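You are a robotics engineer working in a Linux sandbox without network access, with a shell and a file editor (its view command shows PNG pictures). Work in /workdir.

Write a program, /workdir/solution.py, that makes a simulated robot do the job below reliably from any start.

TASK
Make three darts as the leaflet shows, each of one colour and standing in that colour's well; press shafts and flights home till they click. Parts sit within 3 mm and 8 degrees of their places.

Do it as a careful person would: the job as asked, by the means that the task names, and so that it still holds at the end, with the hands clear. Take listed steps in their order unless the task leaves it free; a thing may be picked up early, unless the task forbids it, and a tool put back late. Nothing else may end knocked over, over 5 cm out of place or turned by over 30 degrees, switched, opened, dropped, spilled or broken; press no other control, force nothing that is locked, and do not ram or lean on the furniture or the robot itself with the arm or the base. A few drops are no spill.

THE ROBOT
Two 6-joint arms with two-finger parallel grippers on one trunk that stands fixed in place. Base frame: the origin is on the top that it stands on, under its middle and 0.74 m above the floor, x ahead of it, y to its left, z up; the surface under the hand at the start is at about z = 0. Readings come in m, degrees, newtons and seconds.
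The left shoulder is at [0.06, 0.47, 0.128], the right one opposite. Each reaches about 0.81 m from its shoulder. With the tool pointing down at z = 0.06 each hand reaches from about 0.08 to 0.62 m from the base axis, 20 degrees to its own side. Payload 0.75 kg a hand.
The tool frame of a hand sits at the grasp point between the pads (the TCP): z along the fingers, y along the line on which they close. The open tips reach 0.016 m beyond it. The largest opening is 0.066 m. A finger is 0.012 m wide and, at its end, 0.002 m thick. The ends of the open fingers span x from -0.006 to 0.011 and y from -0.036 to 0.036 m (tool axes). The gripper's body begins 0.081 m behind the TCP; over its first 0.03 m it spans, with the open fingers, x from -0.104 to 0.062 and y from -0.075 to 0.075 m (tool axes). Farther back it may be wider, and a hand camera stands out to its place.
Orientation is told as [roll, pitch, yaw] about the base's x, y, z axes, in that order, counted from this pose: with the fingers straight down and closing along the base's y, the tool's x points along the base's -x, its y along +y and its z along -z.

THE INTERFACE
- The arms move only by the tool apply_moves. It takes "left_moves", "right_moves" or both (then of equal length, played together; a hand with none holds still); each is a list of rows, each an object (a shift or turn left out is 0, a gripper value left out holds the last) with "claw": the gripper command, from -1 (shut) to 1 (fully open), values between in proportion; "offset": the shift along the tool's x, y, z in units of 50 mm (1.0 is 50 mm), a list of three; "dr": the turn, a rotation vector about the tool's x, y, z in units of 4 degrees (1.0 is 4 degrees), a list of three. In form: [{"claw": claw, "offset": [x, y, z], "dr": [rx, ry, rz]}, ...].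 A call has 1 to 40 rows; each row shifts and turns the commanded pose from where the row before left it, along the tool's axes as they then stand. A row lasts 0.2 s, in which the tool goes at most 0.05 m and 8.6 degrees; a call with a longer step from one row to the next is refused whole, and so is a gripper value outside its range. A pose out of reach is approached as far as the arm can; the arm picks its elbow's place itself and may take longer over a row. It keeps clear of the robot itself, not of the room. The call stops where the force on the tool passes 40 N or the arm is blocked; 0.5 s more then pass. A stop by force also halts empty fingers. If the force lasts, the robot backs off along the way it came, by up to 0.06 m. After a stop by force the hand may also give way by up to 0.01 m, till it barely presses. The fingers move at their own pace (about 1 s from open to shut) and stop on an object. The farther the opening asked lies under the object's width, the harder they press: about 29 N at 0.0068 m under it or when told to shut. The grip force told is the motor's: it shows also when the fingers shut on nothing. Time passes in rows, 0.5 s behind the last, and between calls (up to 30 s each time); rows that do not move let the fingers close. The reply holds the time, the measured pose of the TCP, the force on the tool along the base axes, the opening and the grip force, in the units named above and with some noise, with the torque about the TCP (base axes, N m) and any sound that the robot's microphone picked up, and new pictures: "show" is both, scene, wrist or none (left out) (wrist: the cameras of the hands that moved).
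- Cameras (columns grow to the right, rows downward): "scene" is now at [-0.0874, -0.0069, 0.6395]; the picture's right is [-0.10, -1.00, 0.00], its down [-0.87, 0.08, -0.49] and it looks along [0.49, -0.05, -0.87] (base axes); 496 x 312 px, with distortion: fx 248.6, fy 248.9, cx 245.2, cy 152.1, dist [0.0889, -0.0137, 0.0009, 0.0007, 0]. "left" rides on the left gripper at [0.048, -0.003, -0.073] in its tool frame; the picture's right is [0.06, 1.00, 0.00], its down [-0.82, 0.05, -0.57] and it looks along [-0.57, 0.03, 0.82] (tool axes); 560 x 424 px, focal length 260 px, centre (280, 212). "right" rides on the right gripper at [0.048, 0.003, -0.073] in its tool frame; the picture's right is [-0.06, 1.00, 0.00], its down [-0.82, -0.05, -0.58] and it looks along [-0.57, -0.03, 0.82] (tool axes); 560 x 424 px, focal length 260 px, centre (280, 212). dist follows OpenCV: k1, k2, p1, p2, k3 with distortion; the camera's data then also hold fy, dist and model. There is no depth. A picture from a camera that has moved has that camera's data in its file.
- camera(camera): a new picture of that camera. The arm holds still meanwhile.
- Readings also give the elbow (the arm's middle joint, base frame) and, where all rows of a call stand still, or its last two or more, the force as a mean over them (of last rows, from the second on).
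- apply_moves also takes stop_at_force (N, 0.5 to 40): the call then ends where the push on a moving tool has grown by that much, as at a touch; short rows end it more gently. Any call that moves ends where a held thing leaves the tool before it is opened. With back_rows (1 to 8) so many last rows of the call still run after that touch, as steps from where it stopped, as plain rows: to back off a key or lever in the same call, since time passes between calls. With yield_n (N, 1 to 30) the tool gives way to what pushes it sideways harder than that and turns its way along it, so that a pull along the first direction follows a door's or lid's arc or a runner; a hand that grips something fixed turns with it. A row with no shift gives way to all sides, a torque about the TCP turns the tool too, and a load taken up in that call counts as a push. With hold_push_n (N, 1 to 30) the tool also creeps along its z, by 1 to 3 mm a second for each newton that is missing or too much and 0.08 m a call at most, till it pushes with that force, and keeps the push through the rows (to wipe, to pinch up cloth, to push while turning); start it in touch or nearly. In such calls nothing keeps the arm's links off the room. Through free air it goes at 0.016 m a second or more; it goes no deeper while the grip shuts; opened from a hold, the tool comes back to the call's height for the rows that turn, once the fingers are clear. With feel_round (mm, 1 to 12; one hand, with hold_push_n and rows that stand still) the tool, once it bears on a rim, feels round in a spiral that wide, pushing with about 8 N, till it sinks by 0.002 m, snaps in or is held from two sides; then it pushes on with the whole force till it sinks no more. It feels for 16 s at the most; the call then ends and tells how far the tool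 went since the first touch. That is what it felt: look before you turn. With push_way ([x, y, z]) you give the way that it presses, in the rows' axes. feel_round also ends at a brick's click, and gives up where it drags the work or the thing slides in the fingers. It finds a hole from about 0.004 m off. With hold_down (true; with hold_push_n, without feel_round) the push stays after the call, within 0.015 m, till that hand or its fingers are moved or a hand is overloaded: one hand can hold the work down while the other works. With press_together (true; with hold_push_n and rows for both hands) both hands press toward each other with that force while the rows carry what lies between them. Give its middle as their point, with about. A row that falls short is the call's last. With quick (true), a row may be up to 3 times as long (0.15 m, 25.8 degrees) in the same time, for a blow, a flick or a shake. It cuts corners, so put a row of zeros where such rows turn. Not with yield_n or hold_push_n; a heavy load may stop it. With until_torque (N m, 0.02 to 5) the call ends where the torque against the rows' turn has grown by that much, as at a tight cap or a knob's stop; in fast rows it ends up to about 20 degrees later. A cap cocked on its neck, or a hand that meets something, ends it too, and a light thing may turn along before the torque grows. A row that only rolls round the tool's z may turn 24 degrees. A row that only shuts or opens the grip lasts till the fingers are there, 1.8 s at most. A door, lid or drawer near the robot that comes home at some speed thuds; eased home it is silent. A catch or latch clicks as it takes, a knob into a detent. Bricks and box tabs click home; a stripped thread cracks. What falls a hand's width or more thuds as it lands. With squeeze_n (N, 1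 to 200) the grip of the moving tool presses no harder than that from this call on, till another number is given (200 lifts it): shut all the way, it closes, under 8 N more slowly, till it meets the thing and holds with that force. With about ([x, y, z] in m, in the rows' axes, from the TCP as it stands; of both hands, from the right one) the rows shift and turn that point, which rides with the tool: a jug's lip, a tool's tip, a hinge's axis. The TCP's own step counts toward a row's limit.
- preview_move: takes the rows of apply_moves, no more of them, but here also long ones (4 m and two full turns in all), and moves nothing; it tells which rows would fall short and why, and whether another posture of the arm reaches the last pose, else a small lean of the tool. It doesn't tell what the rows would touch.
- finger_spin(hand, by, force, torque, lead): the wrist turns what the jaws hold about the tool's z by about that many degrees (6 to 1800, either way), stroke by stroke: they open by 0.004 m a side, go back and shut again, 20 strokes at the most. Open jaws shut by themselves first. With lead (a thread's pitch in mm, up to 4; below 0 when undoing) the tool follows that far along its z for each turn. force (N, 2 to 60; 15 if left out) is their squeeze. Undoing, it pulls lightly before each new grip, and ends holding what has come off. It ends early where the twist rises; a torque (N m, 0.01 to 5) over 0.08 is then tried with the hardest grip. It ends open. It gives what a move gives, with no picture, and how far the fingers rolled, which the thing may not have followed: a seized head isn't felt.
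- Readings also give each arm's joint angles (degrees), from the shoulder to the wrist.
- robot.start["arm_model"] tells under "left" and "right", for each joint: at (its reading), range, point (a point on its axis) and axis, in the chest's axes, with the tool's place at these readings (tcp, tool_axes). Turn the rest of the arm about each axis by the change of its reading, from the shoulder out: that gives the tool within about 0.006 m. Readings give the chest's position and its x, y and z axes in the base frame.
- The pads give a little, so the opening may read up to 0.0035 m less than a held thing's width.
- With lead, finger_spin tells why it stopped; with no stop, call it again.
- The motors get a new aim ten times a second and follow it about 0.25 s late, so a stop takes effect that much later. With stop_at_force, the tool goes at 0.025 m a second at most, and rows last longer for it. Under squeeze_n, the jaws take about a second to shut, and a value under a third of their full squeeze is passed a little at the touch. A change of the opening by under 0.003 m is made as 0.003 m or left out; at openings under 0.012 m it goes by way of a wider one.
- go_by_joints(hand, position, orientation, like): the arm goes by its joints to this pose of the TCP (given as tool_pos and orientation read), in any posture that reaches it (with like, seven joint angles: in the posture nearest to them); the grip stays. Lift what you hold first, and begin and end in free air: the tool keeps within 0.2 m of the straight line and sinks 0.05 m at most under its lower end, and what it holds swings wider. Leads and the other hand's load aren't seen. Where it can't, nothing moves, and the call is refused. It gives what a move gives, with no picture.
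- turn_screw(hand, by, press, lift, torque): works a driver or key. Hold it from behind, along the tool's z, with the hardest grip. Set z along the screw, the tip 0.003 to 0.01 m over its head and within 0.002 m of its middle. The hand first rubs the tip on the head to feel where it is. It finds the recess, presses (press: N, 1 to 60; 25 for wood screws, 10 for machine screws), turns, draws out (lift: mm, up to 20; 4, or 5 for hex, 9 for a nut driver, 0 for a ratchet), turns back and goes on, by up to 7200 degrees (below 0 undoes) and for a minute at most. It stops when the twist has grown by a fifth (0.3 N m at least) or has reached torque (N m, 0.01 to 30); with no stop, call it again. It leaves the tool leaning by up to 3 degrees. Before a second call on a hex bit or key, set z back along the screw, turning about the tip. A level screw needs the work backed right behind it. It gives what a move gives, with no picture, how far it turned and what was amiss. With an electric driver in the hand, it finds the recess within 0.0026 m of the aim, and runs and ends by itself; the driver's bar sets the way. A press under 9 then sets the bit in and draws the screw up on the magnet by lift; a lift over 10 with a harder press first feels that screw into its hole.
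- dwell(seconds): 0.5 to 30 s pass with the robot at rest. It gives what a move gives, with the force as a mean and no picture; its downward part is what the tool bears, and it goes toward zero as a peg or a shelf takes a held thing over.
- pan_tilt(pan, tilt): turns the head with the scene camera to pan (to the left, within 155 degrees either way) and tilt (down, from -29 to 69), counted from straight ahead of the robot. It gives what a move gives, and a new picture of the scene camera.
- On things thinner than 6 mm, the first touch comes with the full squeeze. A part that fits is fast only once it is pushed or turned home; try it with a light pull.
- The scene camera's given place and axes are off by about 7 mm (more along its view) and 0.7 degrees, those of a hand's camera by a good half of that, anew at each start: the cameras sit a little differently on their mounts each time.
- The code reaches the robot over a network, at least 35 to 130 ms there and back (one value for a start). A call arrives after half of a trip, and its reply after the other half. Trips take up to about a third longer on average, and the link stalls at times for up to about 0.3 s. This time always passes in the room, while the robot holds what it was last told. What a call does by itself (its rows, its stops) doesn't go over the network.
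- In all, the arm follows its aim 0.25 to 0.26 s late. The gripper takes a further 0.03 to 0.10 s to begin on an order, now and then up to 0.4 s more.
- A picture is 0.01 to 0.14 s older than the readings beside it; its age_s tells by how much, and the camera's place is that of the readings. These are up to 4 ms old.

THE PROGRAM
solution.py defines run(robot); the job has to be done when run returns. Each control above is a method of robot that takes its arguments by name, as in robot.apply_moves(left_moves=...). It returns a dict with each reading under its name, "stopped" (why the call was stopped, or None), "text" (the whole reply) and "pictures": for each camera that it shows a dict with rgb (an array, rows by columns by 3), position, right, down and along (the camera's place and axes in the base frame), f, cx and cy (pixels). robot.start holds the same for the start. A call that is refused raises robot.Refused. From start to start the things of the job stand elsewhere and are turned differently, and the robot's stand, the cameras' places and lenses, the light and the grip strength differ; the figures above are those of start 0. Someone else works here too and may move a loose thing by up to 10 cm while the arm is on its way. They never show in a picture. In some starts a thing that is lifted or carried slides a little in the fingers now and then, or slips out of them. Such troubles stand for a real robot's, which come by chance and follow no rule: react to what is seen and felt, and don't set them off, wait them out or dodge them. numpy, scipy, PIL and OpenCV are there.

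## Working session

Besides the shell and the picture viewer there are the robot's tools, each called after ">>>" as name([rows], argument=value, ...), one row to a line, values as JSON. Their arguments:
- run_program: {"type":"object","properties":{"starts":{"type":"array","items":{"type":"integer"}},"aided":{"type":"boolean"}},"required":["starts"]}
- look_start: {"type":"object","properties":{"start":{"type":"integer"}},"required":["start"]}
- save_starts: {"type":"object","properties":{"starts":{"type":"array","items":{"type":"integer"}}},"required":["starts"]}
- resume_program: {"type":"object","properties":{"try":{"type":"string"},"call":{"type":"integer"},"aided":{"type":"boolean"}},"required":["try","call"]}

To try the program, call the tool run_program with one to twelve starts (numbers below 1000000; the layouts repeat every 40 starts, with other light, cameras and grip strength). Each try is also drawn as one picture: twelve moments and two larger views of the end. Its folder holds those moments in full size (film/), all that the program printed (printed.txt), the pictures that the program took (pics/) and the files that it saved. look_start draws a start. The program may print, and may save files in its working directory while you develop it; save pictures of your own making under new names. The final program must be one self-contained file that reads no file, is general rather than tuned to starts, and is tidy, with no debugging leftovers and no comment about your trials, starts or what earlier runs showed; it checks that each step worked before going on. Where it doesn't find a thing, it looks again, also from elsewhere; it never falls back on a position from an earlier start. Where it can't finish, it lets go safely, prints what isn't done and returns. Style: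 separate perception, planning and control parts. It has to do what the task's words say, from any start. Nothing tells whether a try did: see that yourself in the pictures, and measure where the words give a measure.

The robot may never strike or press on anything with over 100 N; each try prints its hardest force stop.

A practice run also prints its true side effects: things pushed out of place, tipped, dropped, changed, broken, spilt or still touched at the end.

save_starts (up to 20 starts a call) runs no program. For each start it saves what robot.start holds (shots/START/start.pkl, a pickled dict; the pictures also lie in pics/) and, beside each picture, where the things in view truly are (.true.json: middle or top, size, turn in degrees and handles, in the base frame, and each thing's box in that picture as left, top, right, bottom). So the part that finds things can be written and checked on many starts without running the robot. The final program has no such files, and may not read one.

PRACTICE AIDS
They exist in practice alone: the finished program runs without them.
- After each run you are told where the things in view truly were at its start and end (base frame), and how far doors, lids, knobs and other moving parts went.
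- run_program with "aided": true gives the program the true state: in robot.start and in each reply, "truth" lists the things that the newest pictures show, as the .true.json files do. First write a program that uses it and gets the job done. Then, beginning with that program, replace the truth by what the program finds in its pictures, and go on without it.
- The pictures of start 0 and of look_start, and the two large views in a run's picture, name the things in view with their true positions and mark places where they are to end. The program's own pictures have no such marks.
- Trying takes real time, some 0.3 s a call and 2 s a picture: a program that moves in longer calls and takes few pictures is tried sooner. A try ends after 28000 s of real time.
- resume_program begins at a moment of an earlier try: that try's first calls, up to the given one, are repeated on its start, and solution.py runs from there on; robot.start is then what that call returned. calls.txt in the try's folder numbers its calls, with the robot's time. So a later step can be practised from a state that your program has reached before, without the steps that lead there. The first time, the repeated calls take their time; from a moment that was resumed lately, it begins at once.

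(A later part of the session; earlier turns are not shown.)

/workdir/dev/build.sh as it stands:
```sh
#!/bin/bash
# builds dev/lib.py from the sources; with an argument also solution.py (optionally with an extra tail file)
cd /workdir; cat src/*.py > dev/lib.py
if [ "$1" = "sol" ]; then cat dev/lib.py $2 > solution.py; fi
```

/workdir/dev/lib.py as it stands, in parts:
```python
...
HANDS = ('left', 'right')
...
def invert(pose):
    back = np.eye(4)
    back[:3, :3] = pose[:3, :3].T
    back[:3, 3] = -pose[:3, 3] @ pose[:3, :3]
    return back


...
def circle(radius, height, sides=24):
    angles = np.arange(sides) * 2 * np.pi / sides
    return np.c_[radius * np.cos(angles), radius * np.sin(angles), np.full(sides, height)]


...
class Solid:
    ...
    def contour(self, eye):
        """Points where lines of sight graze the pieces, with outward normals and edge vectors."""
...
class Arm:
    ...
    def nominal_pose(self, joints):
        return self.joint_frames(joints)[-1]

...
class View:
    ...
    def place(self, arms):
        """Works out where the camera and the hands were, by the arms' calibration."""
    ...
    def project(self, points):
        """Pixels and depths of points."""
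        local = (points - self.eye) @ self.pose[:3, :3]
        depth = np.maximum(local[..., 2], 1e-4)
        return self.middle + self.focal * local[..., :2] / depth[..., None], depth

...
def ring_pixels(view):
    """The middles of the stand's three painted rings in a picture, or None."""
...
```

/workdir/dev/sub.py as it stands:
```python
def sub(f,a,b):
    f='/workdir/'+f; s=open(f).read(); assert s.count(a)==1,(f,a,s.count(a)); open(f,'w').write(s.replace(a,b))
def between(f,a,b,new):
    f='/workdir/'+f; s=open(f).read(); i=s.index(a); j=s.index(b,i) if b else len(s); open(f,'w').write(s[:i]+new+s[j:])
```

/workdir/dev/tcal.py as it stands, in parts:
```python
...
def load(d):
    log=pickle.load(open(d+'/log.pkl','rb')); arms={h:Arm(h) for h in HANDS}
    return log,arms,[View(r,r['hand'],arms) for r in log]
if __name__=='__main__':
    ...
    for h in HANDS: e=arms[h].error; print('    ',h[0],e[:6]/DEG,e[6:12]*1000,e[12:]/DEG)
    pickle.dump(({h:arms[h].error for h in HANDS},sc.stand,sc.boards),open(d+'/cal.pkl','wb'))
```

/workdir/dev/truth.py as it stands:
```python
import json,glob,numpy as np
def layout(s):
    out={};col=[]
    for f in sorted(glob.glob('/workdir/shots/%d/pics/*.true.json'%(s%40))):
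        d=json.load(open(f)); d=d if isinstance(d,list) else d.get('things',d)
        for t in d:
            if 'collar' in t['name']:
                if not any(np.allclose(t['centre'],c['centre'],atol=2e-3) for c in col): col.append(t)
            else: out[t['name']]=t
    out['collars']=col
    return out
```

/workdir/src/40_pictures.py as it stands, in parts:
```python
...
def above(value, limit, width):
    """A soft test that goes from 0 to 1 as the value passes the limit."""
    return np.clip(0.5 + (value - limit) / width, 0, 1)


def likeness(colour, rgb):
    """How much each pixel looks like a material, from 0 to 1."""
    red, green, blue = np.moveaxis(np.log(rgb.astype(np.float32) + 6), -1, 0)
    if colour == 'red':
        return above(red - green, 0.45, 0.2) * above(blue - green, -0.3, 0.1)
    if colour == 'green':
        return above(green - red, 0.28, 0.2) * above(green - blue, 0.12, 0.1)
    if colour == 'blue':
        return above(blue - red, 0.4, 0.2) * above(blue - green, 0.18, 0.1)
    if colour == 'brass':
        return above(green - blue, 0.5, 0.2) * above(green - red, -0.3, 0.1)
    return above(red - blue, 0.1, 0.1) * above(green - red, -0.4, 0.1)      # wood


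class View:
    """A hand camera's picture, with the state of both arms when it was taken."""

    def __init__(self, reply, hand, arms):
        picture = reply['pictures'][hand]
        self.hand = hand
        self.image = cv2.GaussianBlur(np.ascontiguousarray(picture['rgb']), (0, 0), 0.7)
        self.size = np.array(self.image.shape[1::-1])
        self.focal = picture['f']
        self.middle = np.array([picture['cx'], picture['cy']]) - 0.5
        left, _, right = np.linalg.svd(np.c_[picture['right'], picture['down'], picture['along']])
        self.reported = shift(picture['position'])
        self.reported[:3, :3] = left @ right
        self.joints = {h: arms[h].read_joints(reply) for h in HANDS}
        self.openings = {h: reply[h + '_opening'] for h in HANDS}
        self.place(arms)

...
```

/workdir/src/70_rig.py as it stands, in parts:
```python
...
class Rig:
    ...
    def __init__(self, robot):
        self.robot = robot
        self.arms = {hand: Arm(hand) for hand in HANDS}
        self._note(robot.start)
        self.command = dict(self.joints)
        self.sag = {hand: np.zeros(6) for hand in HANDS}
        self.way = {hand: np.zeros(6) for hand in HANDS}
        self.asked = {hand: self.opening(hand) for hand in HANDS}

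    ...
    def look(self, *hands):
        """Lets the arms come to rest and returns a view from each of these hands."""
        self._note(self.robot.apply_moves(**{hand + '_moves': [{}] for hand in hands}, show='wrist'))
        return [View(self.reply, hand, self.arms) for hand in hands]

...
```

```bash
cd /workdir && ls runs runs/015_start3 runs/015_start3/pics | head -70; cat tmp/up.py dev/sub.py; cat > tmp/mont.py <<'E'
import sys,pickle,numpy as np,cv2
log=pickle.load(open(sys.argv[1]+'/log.pkl','rb'))
idx=[int(a) for a in sys.argv[2].split(',')]
ims=[np.ascontiguousarray(log[i]['pictures'][log[i]['hand']]['rgb'][...,::-1]) for i in idx]
for i,im in zip(idx,ims): cv2.putText(im,str(i),(5,20),0,0.7,(255,255,255),2)
while len(ims)%3: ims.append(ims[0]*0)
cv2.imwrite('tmp/m.png',np.vstack([np.hstack(ims[i:i+3]) for i in range(0,len(ims),3)]))
E
python tmp/mont.py runs/015_start3 0,1,2,3,4,5,6,7,8
```

```text
runs:
002_start1
004_start1
005_start1
005_start2
005_start4
006_start1
007_start1
008_start1
009_start1
010_start1
011_start0
012_start0
012_start2
013_start0
014_start0
015_start0
015_start10
015_start11
015_start2
015_start3
015_start5
015_start6
015_start7
015_start8
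015_start9

runs/015_start3:
cal.pkl
calls.txt
film
film.png
log.pkl
pics
printed.txt
solution.py

runs/015_start3/pics:
000_left.json
000_left.png
000_right.json
000_right.png
000_scene.json
000_scene.png
004_left.json
004_left.png
008_left.json
008_left.png
011_left.json
011_left.png
015_left.json
015_left.png
019_left.json
019_left.png
022_left.json
022_left.png
025_left.json
025_left.png
029_left.json
029_left.png
033_left.json
033_left.png
036_right.json
036_right.png
040_right.json
040_right.png
043_right.json
043_right.png
047_right.json
047_right.png
import sys,cv2,numpy as np
# usage: up.py out scale cols file[:x0,y0,x1,y1] ...
out=sys.argv[1]; s=float(sys.argv[2]); cols=int(sys.argv[3]); ims=[]
for a in sys.argv[4:]:
    f,*c=a.split(':'); im=cv2.imread(f)
    if c:
        x0,y0,x1,y1=map(int,c[0].split(',')); im=im[y0:y1,x0:x1]
    ims.append(cv2.resize(im,None,fx=s,fy=s,interpolation=cv2.INTER_CUBIC))
H=max(i.shape[0] for i in ims); W=max(i.shape[1] for i in ims)
rows=(len(ims)+cols-1)//cols
o=np.zeros((H*rows,W*cols,3),np.uint8)
for k,i in enumerate(ims):
    o[(k//cols)*H:(k//cols)*H+i.shape[0],(k%cols)*W:(k%cols)*W+i.shape[1]]=i
cv2.imwrite(out,o)
def sub(f,a,b):
    f='/workdir/'+f; s=open(f).read(); assert s.count(a)==1,(f,a,s.count(a)); open(f,'w').write(s.replace(a,b))
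def between(f,a,b,new):
    f='/workdir/'+f; s=open(f).read(); i=s.index(a); j=s.index(b,i) if b else len(s); open(f,'w').write(s[:i]+new+s[j:])
```

View /workdir/tmp/m.png

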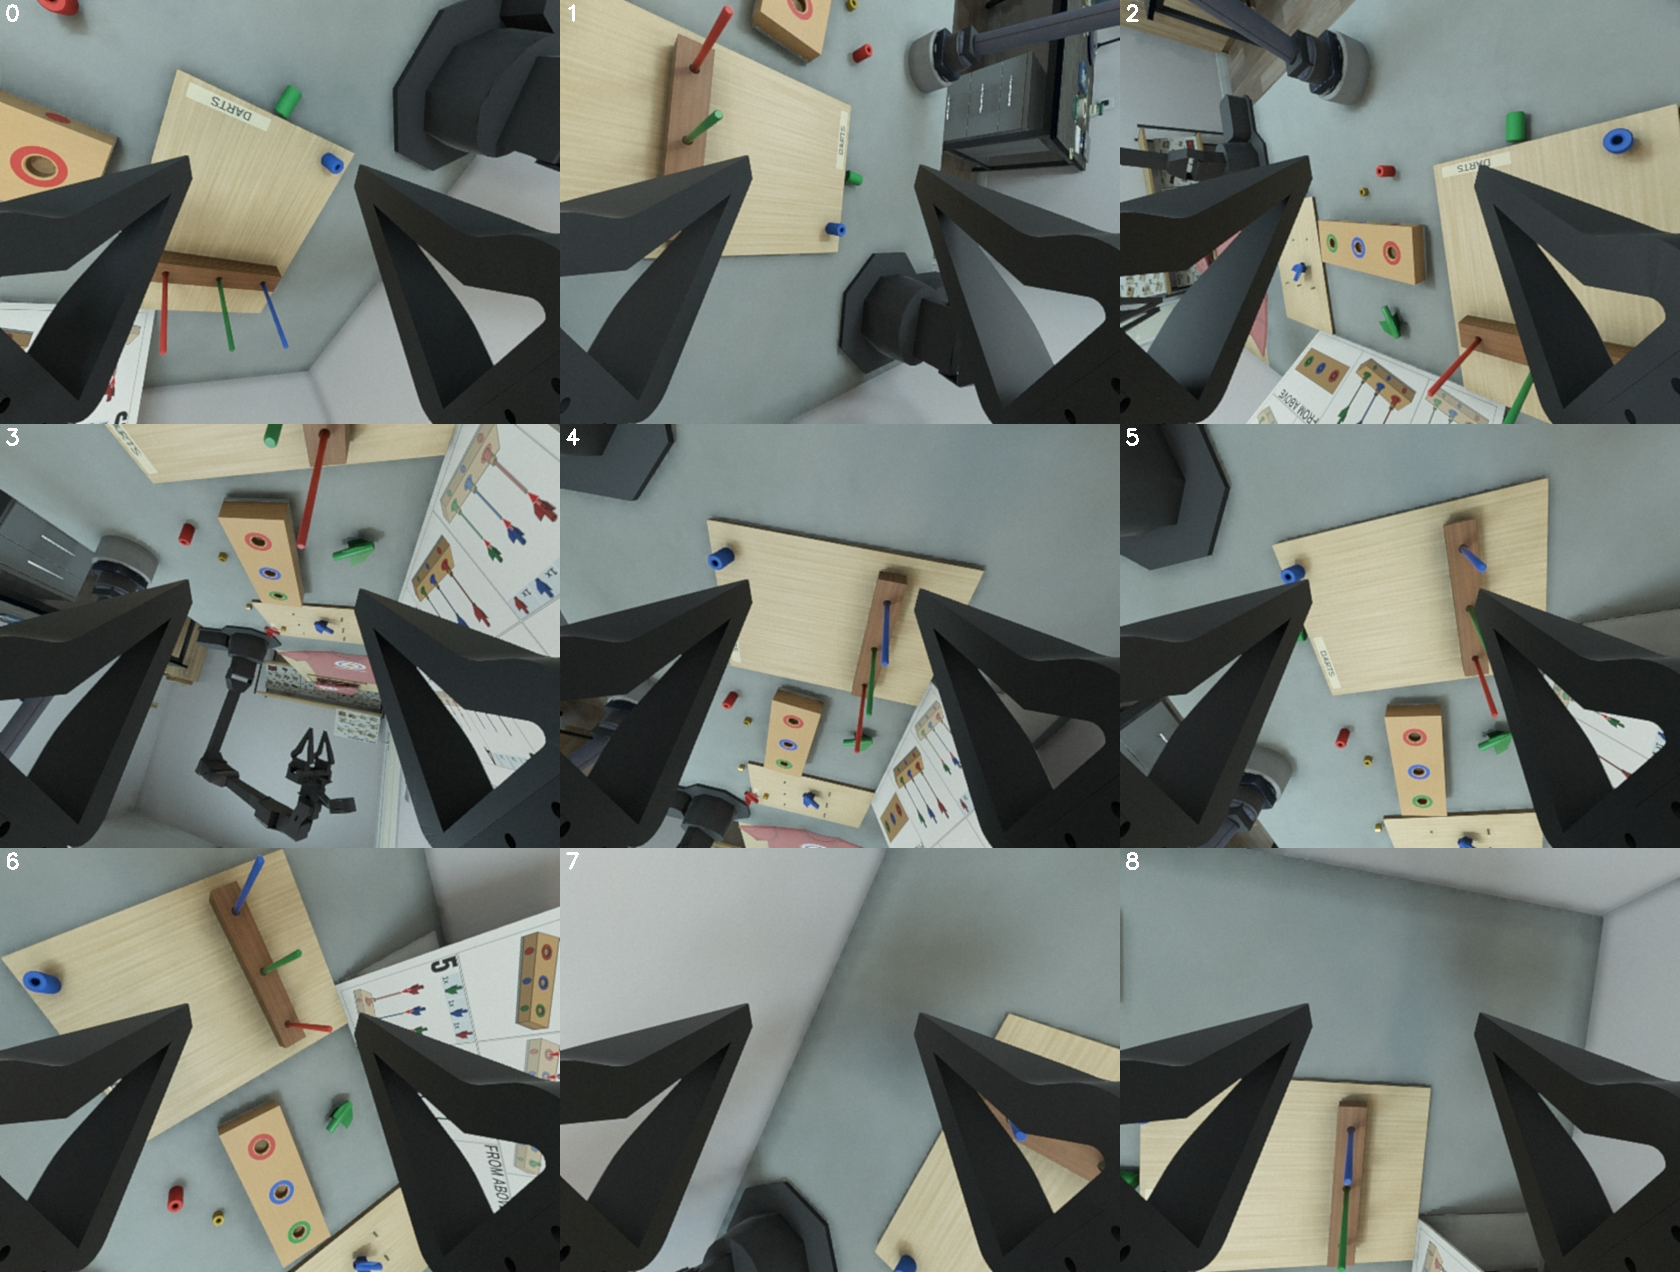

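```bash
cd /workdir && dev/build.sh && cat > tmp/tips.py <<'E'
import sys; sys.path.insert(0,'dev')
from tcal import *
tiles=[]
for s in (0,2,3,5,6,7):
    d='runs/015_start%d'%s
    log,arms,views=load(d); err,stand,boards=pickle.load(open(d+'/cal.pkl','rb'))
    for h in HANDS: arms[h].error=err[h]
    for v in views: v.place(arms)
    for h in HANDS:
        vs=[v for v in views if v.hand==h]
        im=np.median(np.array([log[i]['pictures'][h]['rgb'] for i,v in enumerate(views) if v.hand==h]),0).astype(np.uint8)
        S=3; x0,y0,x1,y1=130,135,430,255
        t=cv2.resize(np.clip(im[y0:y1,x0:x1,::-1]*1.6,0,255).astype(np.uint8),None,fx=S,fy=S,interpolation=cv2.INTER_CUBIC)
        v=vs[0]
        for f in v.hands[:2] if h=='left' else v.hands[-2:]:
            p,_,_=f.contour(v.eye); px=v.project(p)[0]
            for q in px:
                if 0<q[0]<560 and 0<q[1]<424: cv2.circle(t,tuple(((q-(x0,y0)+0.5)*S).astype(int).tolist()),2,(0,0,255),-1)
        cv2.putText(t,'%d %s %.4f'%(s,h,v.openings[h]),(300,20),0,0.7,(0,0,0),2)
        tiles.append(t)
cv2.imwrite('tmp/m.png',np.vstack([np.hstack(tiles[i:i+2]) for i in range(0,8,2)]))
E
python tmp/tips.py
```

```text
(no output)
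```

View /workdir/tmp/m.png

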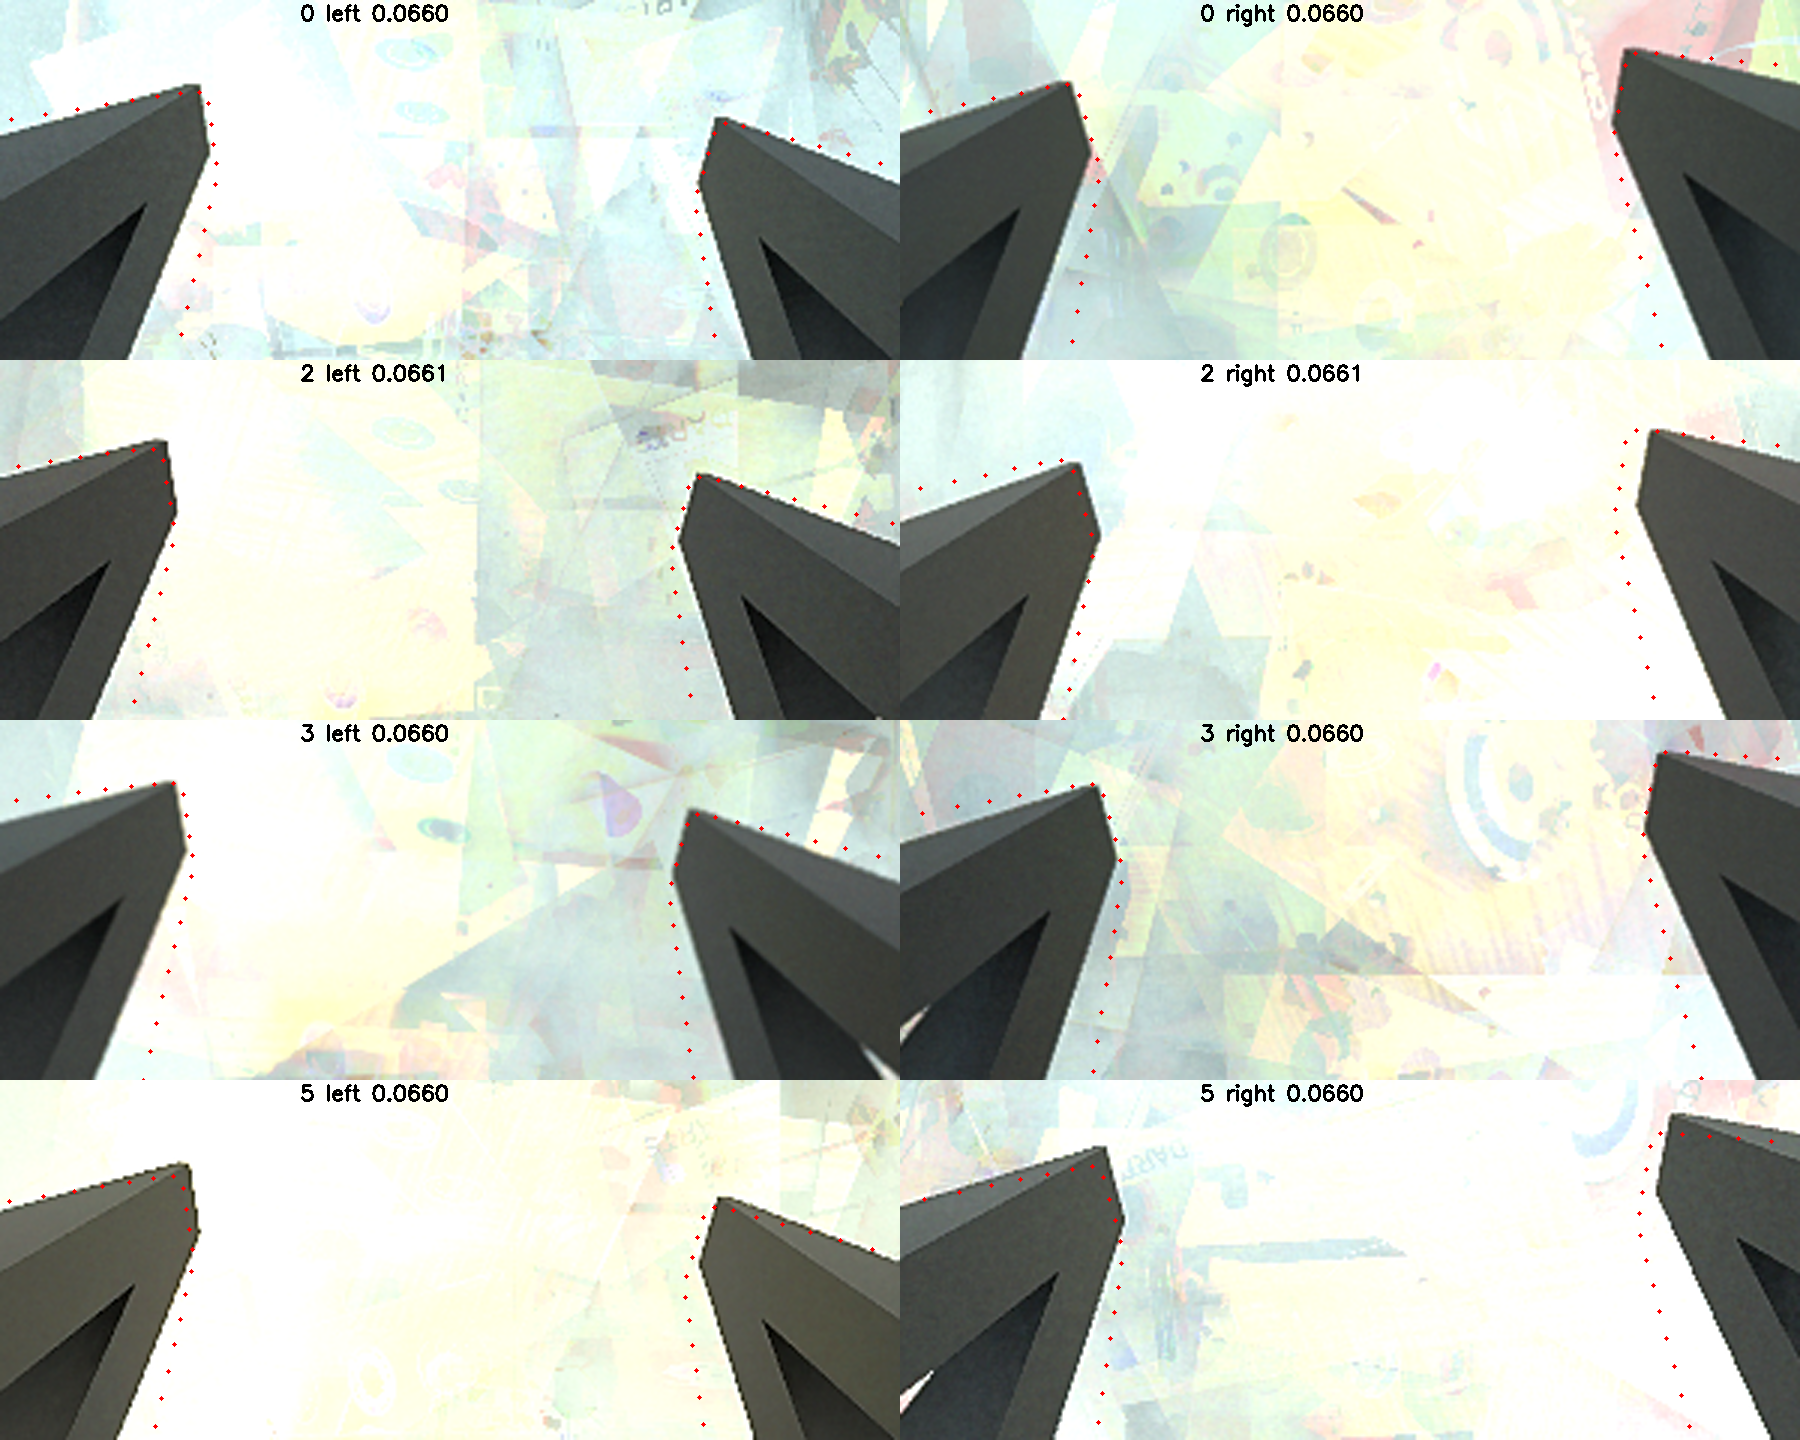

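```bash
cd /workdir && cat > tmp/tips2.py <<'E'
import sys; sys.path.insert(0,'dev')
from tcal import *
from scipy.optimize import least_squares
# extract silhouette points of the fingers near the tips from median images
data=[]
for s in (0,2,3,5,6,7,8,9,10,11):
    d='runs/015_start%d'%s
    log,arms,views=load(d); err,stand,boards=pickle.load(open(d+'/cal.pkl','rb'))
    for h in HANDS: arms[h].error=err[h]
    for v in views: v.place(arms)
    for h in HANDS:
        vs=[v for v in views if v.hand==h]
        g=np.percentile(np.array([v.image.astype(float).mean(2) for v in vs]),60,axis=0)
        v=vs[0]; cam=invert(v.tools[h])@v.pose
        rep=invert(arms[h].nominal_pose(v.joints[h]))@v.reported
        fd=np.median(g[230:260,60:100]); bg=np.median(g[100:150,200:360])
        print(s,h,'finger',np.percentile(g[175:200,150:175],[10,50,90]),'bg',bg,'f',v.focal,v.middle,rep[:3,3]*1000)
        data.append((s,h,g,cam,rep,v.focal,v.middle))
pickle.dump(data,open('tmp/tips.pkl','wb'))
E
python tmp/tips2.py
```

```text
0 left finger [44.  46.6 60.8] bg 159.53333333333333 f 259.6 [279.5 211.5] [ 47.4  -3.3 -73.1]
0 right finger [41.6 42.2 44.1] bg 159.86666666666667 f 259.6 [279.5 211.5] [ 46.7   2.  -72.8]
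2 left finger [40.  41.5 43.7] bg 149.86666666666667 f 259.6 [279.5 211.5] [ 47.2  -2.1 -72.4]
2 right finger [ 45.6  48.1 125.2] bg 176.6 f 259.6 [279.5 211.5] [ 47.1   4.5 -74.1]
3 left finger [40.5 42.2 43.8] bg 157.73333333333332 f 259.6 [279.5 211.5] [ 47.1  -3.1 -72.9]
3 right finger [36.3 38.2 40.1] bg 158.13333333333335 f 259.6 [279.5 211.5] [ 46.4   2.7 -73.1]
5 left finger [51.3 53.3 66.3] bg 178.86666666666667 f 259.6 [279.5 211.5] [ 48.1  -2.1 -72.6]
5 right finger [45.4 47.  63.5] bg 167.4 f 259.6 [279.5 211.5] [ 48.5   4.3 -73.7]
6 left finger [ 35.9  37.2 158. ] bg 143.83333333333331 f 259.6 [279.5 211.5] [ 47.6  -3.3 -73.2]
6 right finger [41.7 43.2 62.7] bg 164.33333333333334 f 259.6 [279.5 211.5] [ 47.5   1.5 -72.6]
7 left finger [45.7 47.3 49.1] bg 167.53333333333333 f 259.6 [279.5 211.5] [ 47.5  -3.3 -72.8]
7 right finger [ 51.7  70.5 163.8] bg 185.86666666666667 f 259.6 [279.5 211.5] [ 46.8   2.2 -72.9]
8 left finger [51.6 53.3 54.9] bg 181.4 f 259.6 [279.5 211.5] [ 47.4  -2.7 -72.8]
8 right finger [40.6 41.5 42.5] bg 173.13333333333333 f 259.6 [279.5 211.5] [ 47.3   3.7 -73.7]
9 left finger [44.5 45.3 46.3] bg 152.93333333333334 f 259.6 [279.5 211.5] [ 47.2  -3.5 -73.3]
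9 right finger [45.  47.3 70.7] bg 180.20000000000002 f 259.6 [279.5 211.5] [ 46.4   2.2 -73.1]
10 left finger [35.  36.7 38.3] bg 141.13333333333333 f 259.6 [279.5 211.5] [ 47.8  -2.3 -72.6]
10 right finger [ 40.7  55.3 149.9] bg 160.33333333333331 f 259.6 [279.5 211.5] [ 48.5   4.  -73.7]
11 left finger [63.3 65.8 68.2] bg 216.2 f 259.6 [279.5 211.5] [ 48.2  -2.6 -72.4]
11 right finger [45.8 47.3 67.1] bg 168.66666666666666 f 259.6 [279.5 211.5] [ 48.8   4.1 -73.4]
```

```bash
cd /workdir && cat > tmp/col.py <<'E'
import sys; sys.path.insert(0,'dev')
from tcal import *
np.set_printoptions(precision=2)
tiles=[]
for s in (0,2,3,5,6,7,8,9,10,11):
    d='runs/015_start%d'%s
    log,arms,views=load(d)
    for h in HANDS:
        a=np.array([v.image for v in views if v.hand==h]).reshape(-1,3).astype(np.float32)
        l=np.log(a+6); u=l[:,0]-l[:,1]; w=l[:,2]-l[:,1]
        k=(a.max(1)>35)
        H,_,_=np.histogram2d(w[k],u[k],bins=220,range=[[-1.6,1.6],[-1.6,1.6]])
        t=cv2.applyColorMap(np.clip(np.log(H+1)*35,0,255).astype(np.uint8),cv2.COLORMAP_TURBO)
        t=cv2.resize(t,(352,352),interpolation=cv2.INTER_NEAREST)
        for g in (-1,-.5,0,.5,1):
            p=int((g+1.6)/3.2*352); t[p,::4]=255; t[::4,p]=255
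        cv2.putText(t,'%d %s'%(s,h),(5,20),0,0.6,(255,255,255),2); tiles.append(t)
        grey=(abs(u)<0.2)&(abs(w)<0.17)&(a.max(1)>90)
        print(s,h[0],np.median(a[grey],0),np.median(u[grey]).round(3),np.median(w[grey]).round(3),end=' | ' if h=='left' else '\n')
cv2.imwrite('tmp/m.png',np.vstack([np.hstack(tiles[i:i+5]) for i in range(0,20,5)]))
E
python tmp/col.py
```

```text
0 l [141. 158. 157.] -0.116 0.0 | 0 r [134. 151. 149.] -0.113 -0.007
2 l [137. 148. 145.] -0.073 -0.023 | 2 r [148. 160. 156.] -0.078 -0.028
3 l [137. 150. 148.] -0.088 -0.016 | 3 r [131. 144. 142.] -0.09 -0.006
5 l [159. 167. 153.] -0.043 -0.087 | 5 r [153. 166. 160.] -0.074 -0.007
6 l [124. 138. 133.] -0.102 -0.032 | 6 r [143. 154. 149.] -0.063 -0.022
7 l [146. 161. 159.] -0.089 0.0 | 7 r [164. 179. 177.] -0.083 0.005
8 l [162. 180. 175.] -0.102 -0.027 | 8 r [140. 152. 147.] -0.075 -0.033
9 l [138. 153. 149.] -0.095 -0.026 | 9 r [149. 161. 157.] -0.074 -0.024
10 l [122. 138. 136.] -0.123 -0.01 | 10 r [132. 148. 145.] -0.112 -0.02
11 l [186. 206. 204.] -0.097 -0.004 | 11 r [142. 167. 168.] -0.146 0.041
```

View /workdir/tmp/m.png

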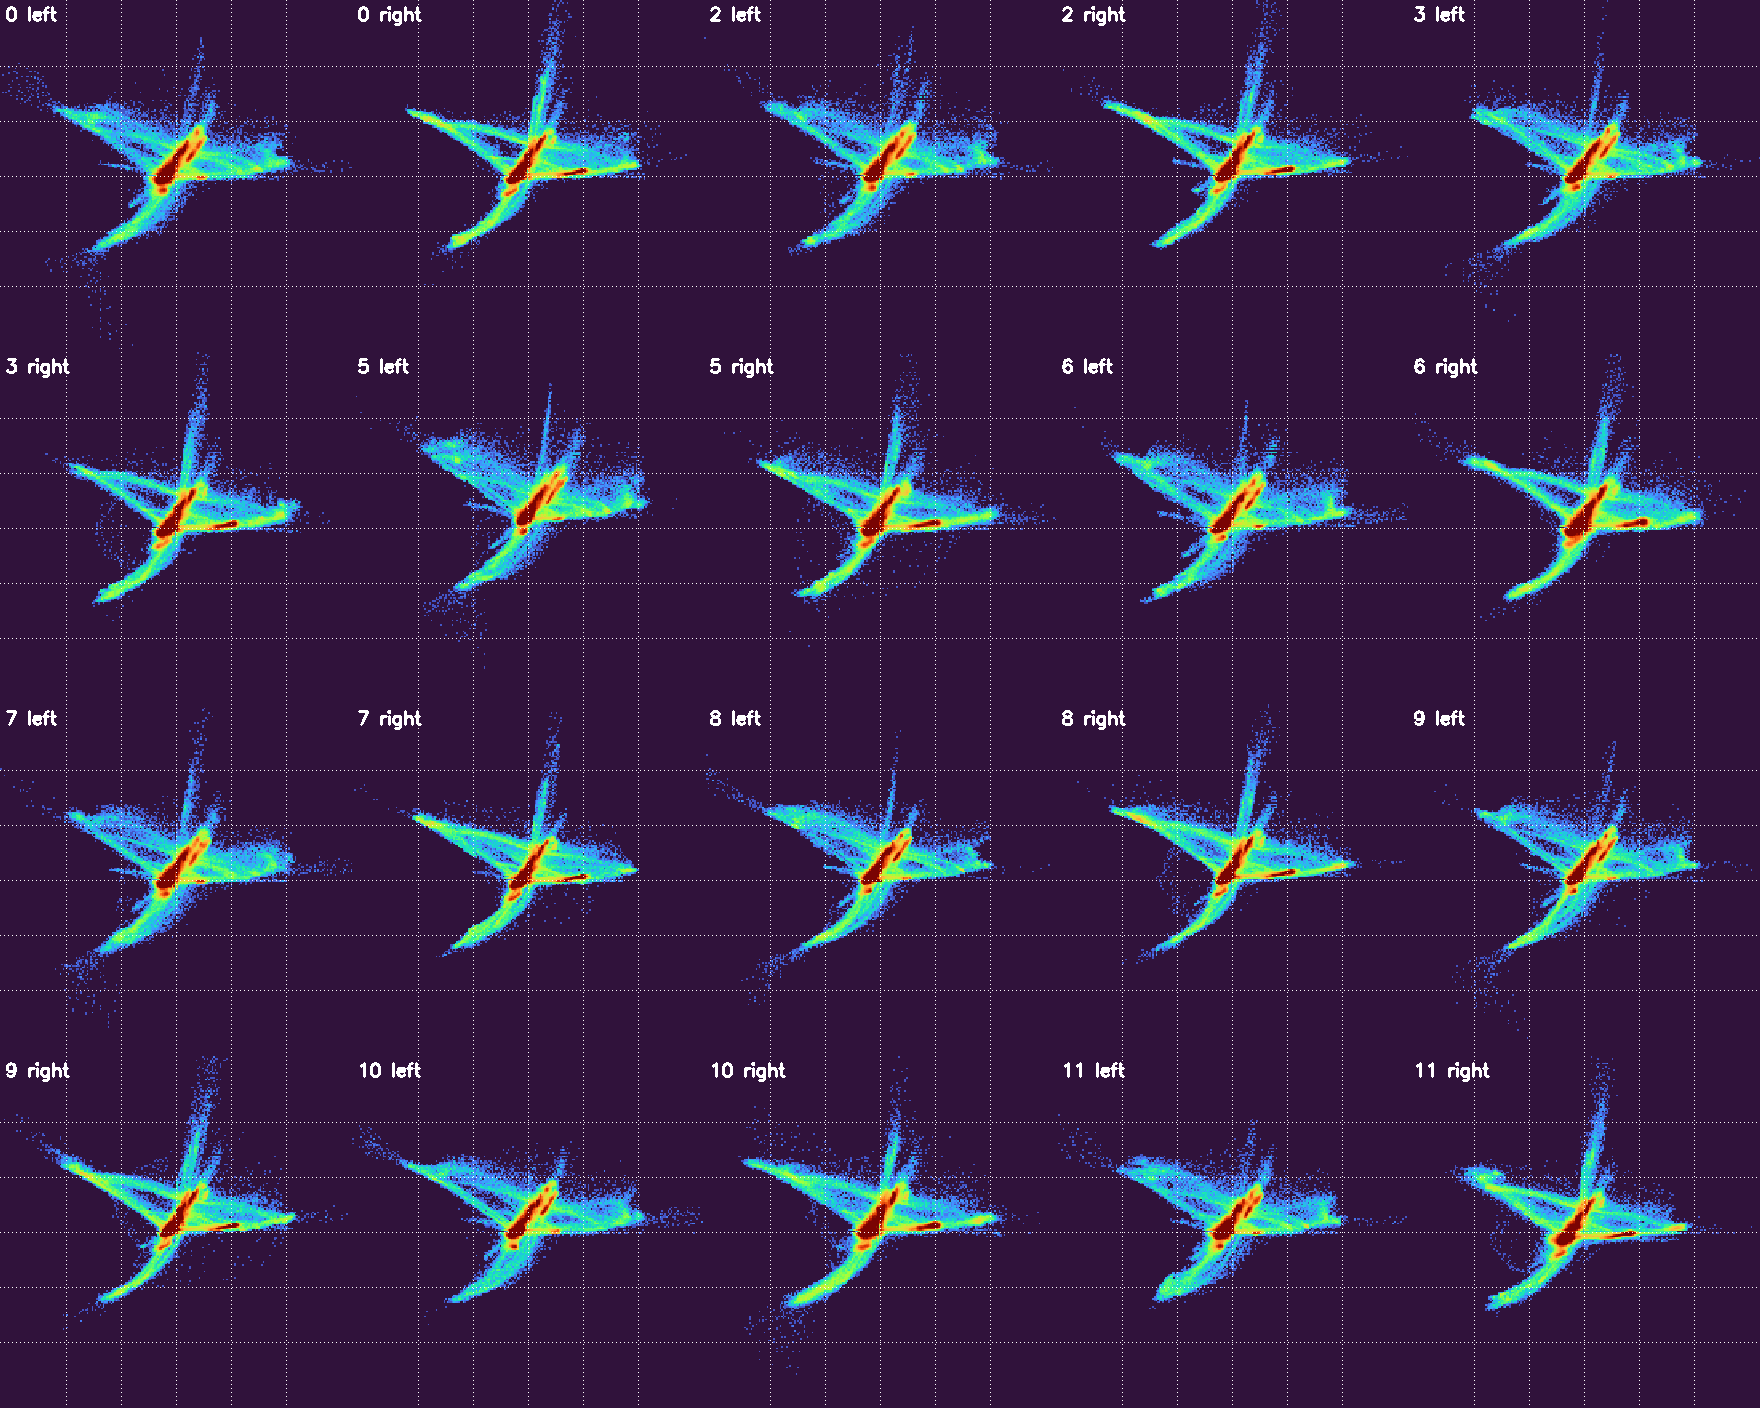

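```bash
cd /workdir && cat > tmp/e.py <<'E'
from sub import *
between('src/40_pictures.py','def likeness','class View','''def colour_gains(rgb):
    """The gains that turn the table in a camera's picture a middling grey."""
    pixels = rgb.reshape(-1, 3).astype(np.float32)
    greyish = (pixels.min(1) > 80) & (pixels.min(1) > 0.78 * pixels.max(1))
    return 150 / np.median(pixels[greyish], axis=0) if greyish.sum() > 500 else np.ones(3)


def likeness(colour, rgb):
    """How much each pixel looks like a material, from 0 to 1."""
    red, green, blue = np.moveaxis(np.log(rgb.astype(np.float32) + 6), -1, 0)
    if colour == 'red':
        return above(red - green, 0.55, 0.25) * above(blue - green, -0.32, 0.1)
    if colour == 'green':
        return above(green - red, 0.2, 0.25) * above(green - blue, 0.13, 0.12)
    if colour == 'blue':
        return above(blue - red, 0.35, 0.25) * above(blue - green, 0.17, 0.12)
    if colour == 'brass':
        return above(green - blue, 0.52, 0.2) * above(green - red, -0.37, 0.1)
    if colour == 'wood':
        return above(red - blue, 0.17, 0.12) * above(green - red, -0.5, 0.1)
    return above(-green, -np.log(95), 0.4)      # the dark fingers


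''')
sub('src/40_pictures.py','''    def __init__(self, reply, hand, arms):
        picture = reply['pictures'][hand]
        self.hand = hand
        self.image = cv2.GaussianBlur(np.ascontiguousarray(picture['rgb']), (0, 0), 0.7)
''','''    def __init__(self, reply, hand, arms, gains):
        picture = reply['pictures'][hand]
        self.hand = hand
        smooth = cv2.GaussianBlur(picture['rgb'] * gains, (0, 0), 0.7)
        self.image = np.clip(smooth + 0.5, 0, 255).astype(np.uint8)
''')
sub('src/70_rig.py','''        self.command = dict(self.joints)
''','''        self.gains = {hand: colour_gains(robot.start['pictures'][hand]['rgb']) for hand in HANDS}
        self.command = dict(self.joints)
''')
sub('src/70_rig.py','View(self.reply, hand, self.arms)','View(self.reply, hand, self.arms, self.gains[hand])')
sub('dev/tcal.py',"return log,arms,[View(r,r['hand'],arms) for r in log]","""g={h:colour_gains(cv2.imread(d+'/pics/000_%s.png'%h)[...,::-1]) for h in HANDS}
    return log,arms,[View(r,r['hand'],arms,g[r['hand']]) for r in log]""")
E
PYTHONPATH=dev python tmp/e.py && dev/build.sh && cat > tmp/masks.py <<'E'
import sys; sys.path.insert(0,'dev')
from tcal import *
d=sys.argv[1]; idx=[int(a) for a in sys.argv[2].split(',')]
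log,arms,views=load(d); tiles=[]
for i in idx:
    v=views[i]; im=v.image[...,::-1].copy(); m=(im*0.45).astype(np.uint8)
    for c,col in (('wood',(60,90,110)),('red',(0,0,255)),('green',(0,255,0)),('blue',(255,80,0)),('brass',(0,255,255))):
        m[(likeness(c,v.image)>0.5)&(v.image.max(2)>35)]=col
    r=ring_pixels(v)
    if r is not None:
        for p in r: cv2.circle(m,tuple(p.round().astype(int).tolist()),3,(255,255,255),-1)
    cv2.putText(m,str(i),(5,20),0,0.7,(255,255,255),2); tiles.append(m)
while len(tiles)%3: tiles.append(tiles[0]*0)
cv2.imwrite('tmp/m.png',np.vstack([np.hstack(tiles[i:i+3]) for i in range(0,len(tiles),3)]))
E
python tmp/masks.py runs/015_start3 2,3,4,5,6,11,12,14,15
python - <<'E'
import sys; sys.path.insert(0,'/workdir/dev')
from tcal import *
np.set_printoptions(precision=2)
for s in (0,2,3,5,6,7,8,9,10,11):
    print(s,[150/colour_gains(cv2.imread('/workdir/runs/015_start%d/pics/000_%s.png'%(s,h))[...,::-1]) for h in HANDS])
E
```

```text
0 [array([157., 164., 152.], dtype=float32), array([172., 181., 162.], dtype=float32)]
2 [array([137., 143., 136.], dtype=float32), array([176., 182., 167.], dtype=float32)]
3 [array([135., 147., 143.], dtype=float32), array([161., 163., 150.], dtype=float32)]
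5 [array([167., 174., 159.], dtype=float32), array([174., 177., 160.], dtype=float32)]
6 [array([154., 162., 140.], dtype=float32), array([157., 158., 141.], dtype=float32)]
7 [array([151., 154., 142.], dtype=float32), array([178., 181., 166.], dtype=float32)]
8 [array([169., 178., 167.], dtype=float32), array([156., 159., 147.], dtype=float32)]
9 [array([144., 152., 141.], dtype=float32), array([143., 149., 143.], dtype=float32)]
10 [array([167., 170., 145.], dtype=float32), array([148., 157., 145.], dtype=float32)]
11 [array([197., 212., 203.], dtype=float32), array([156., 175., 174.], dtype=float32)]
```

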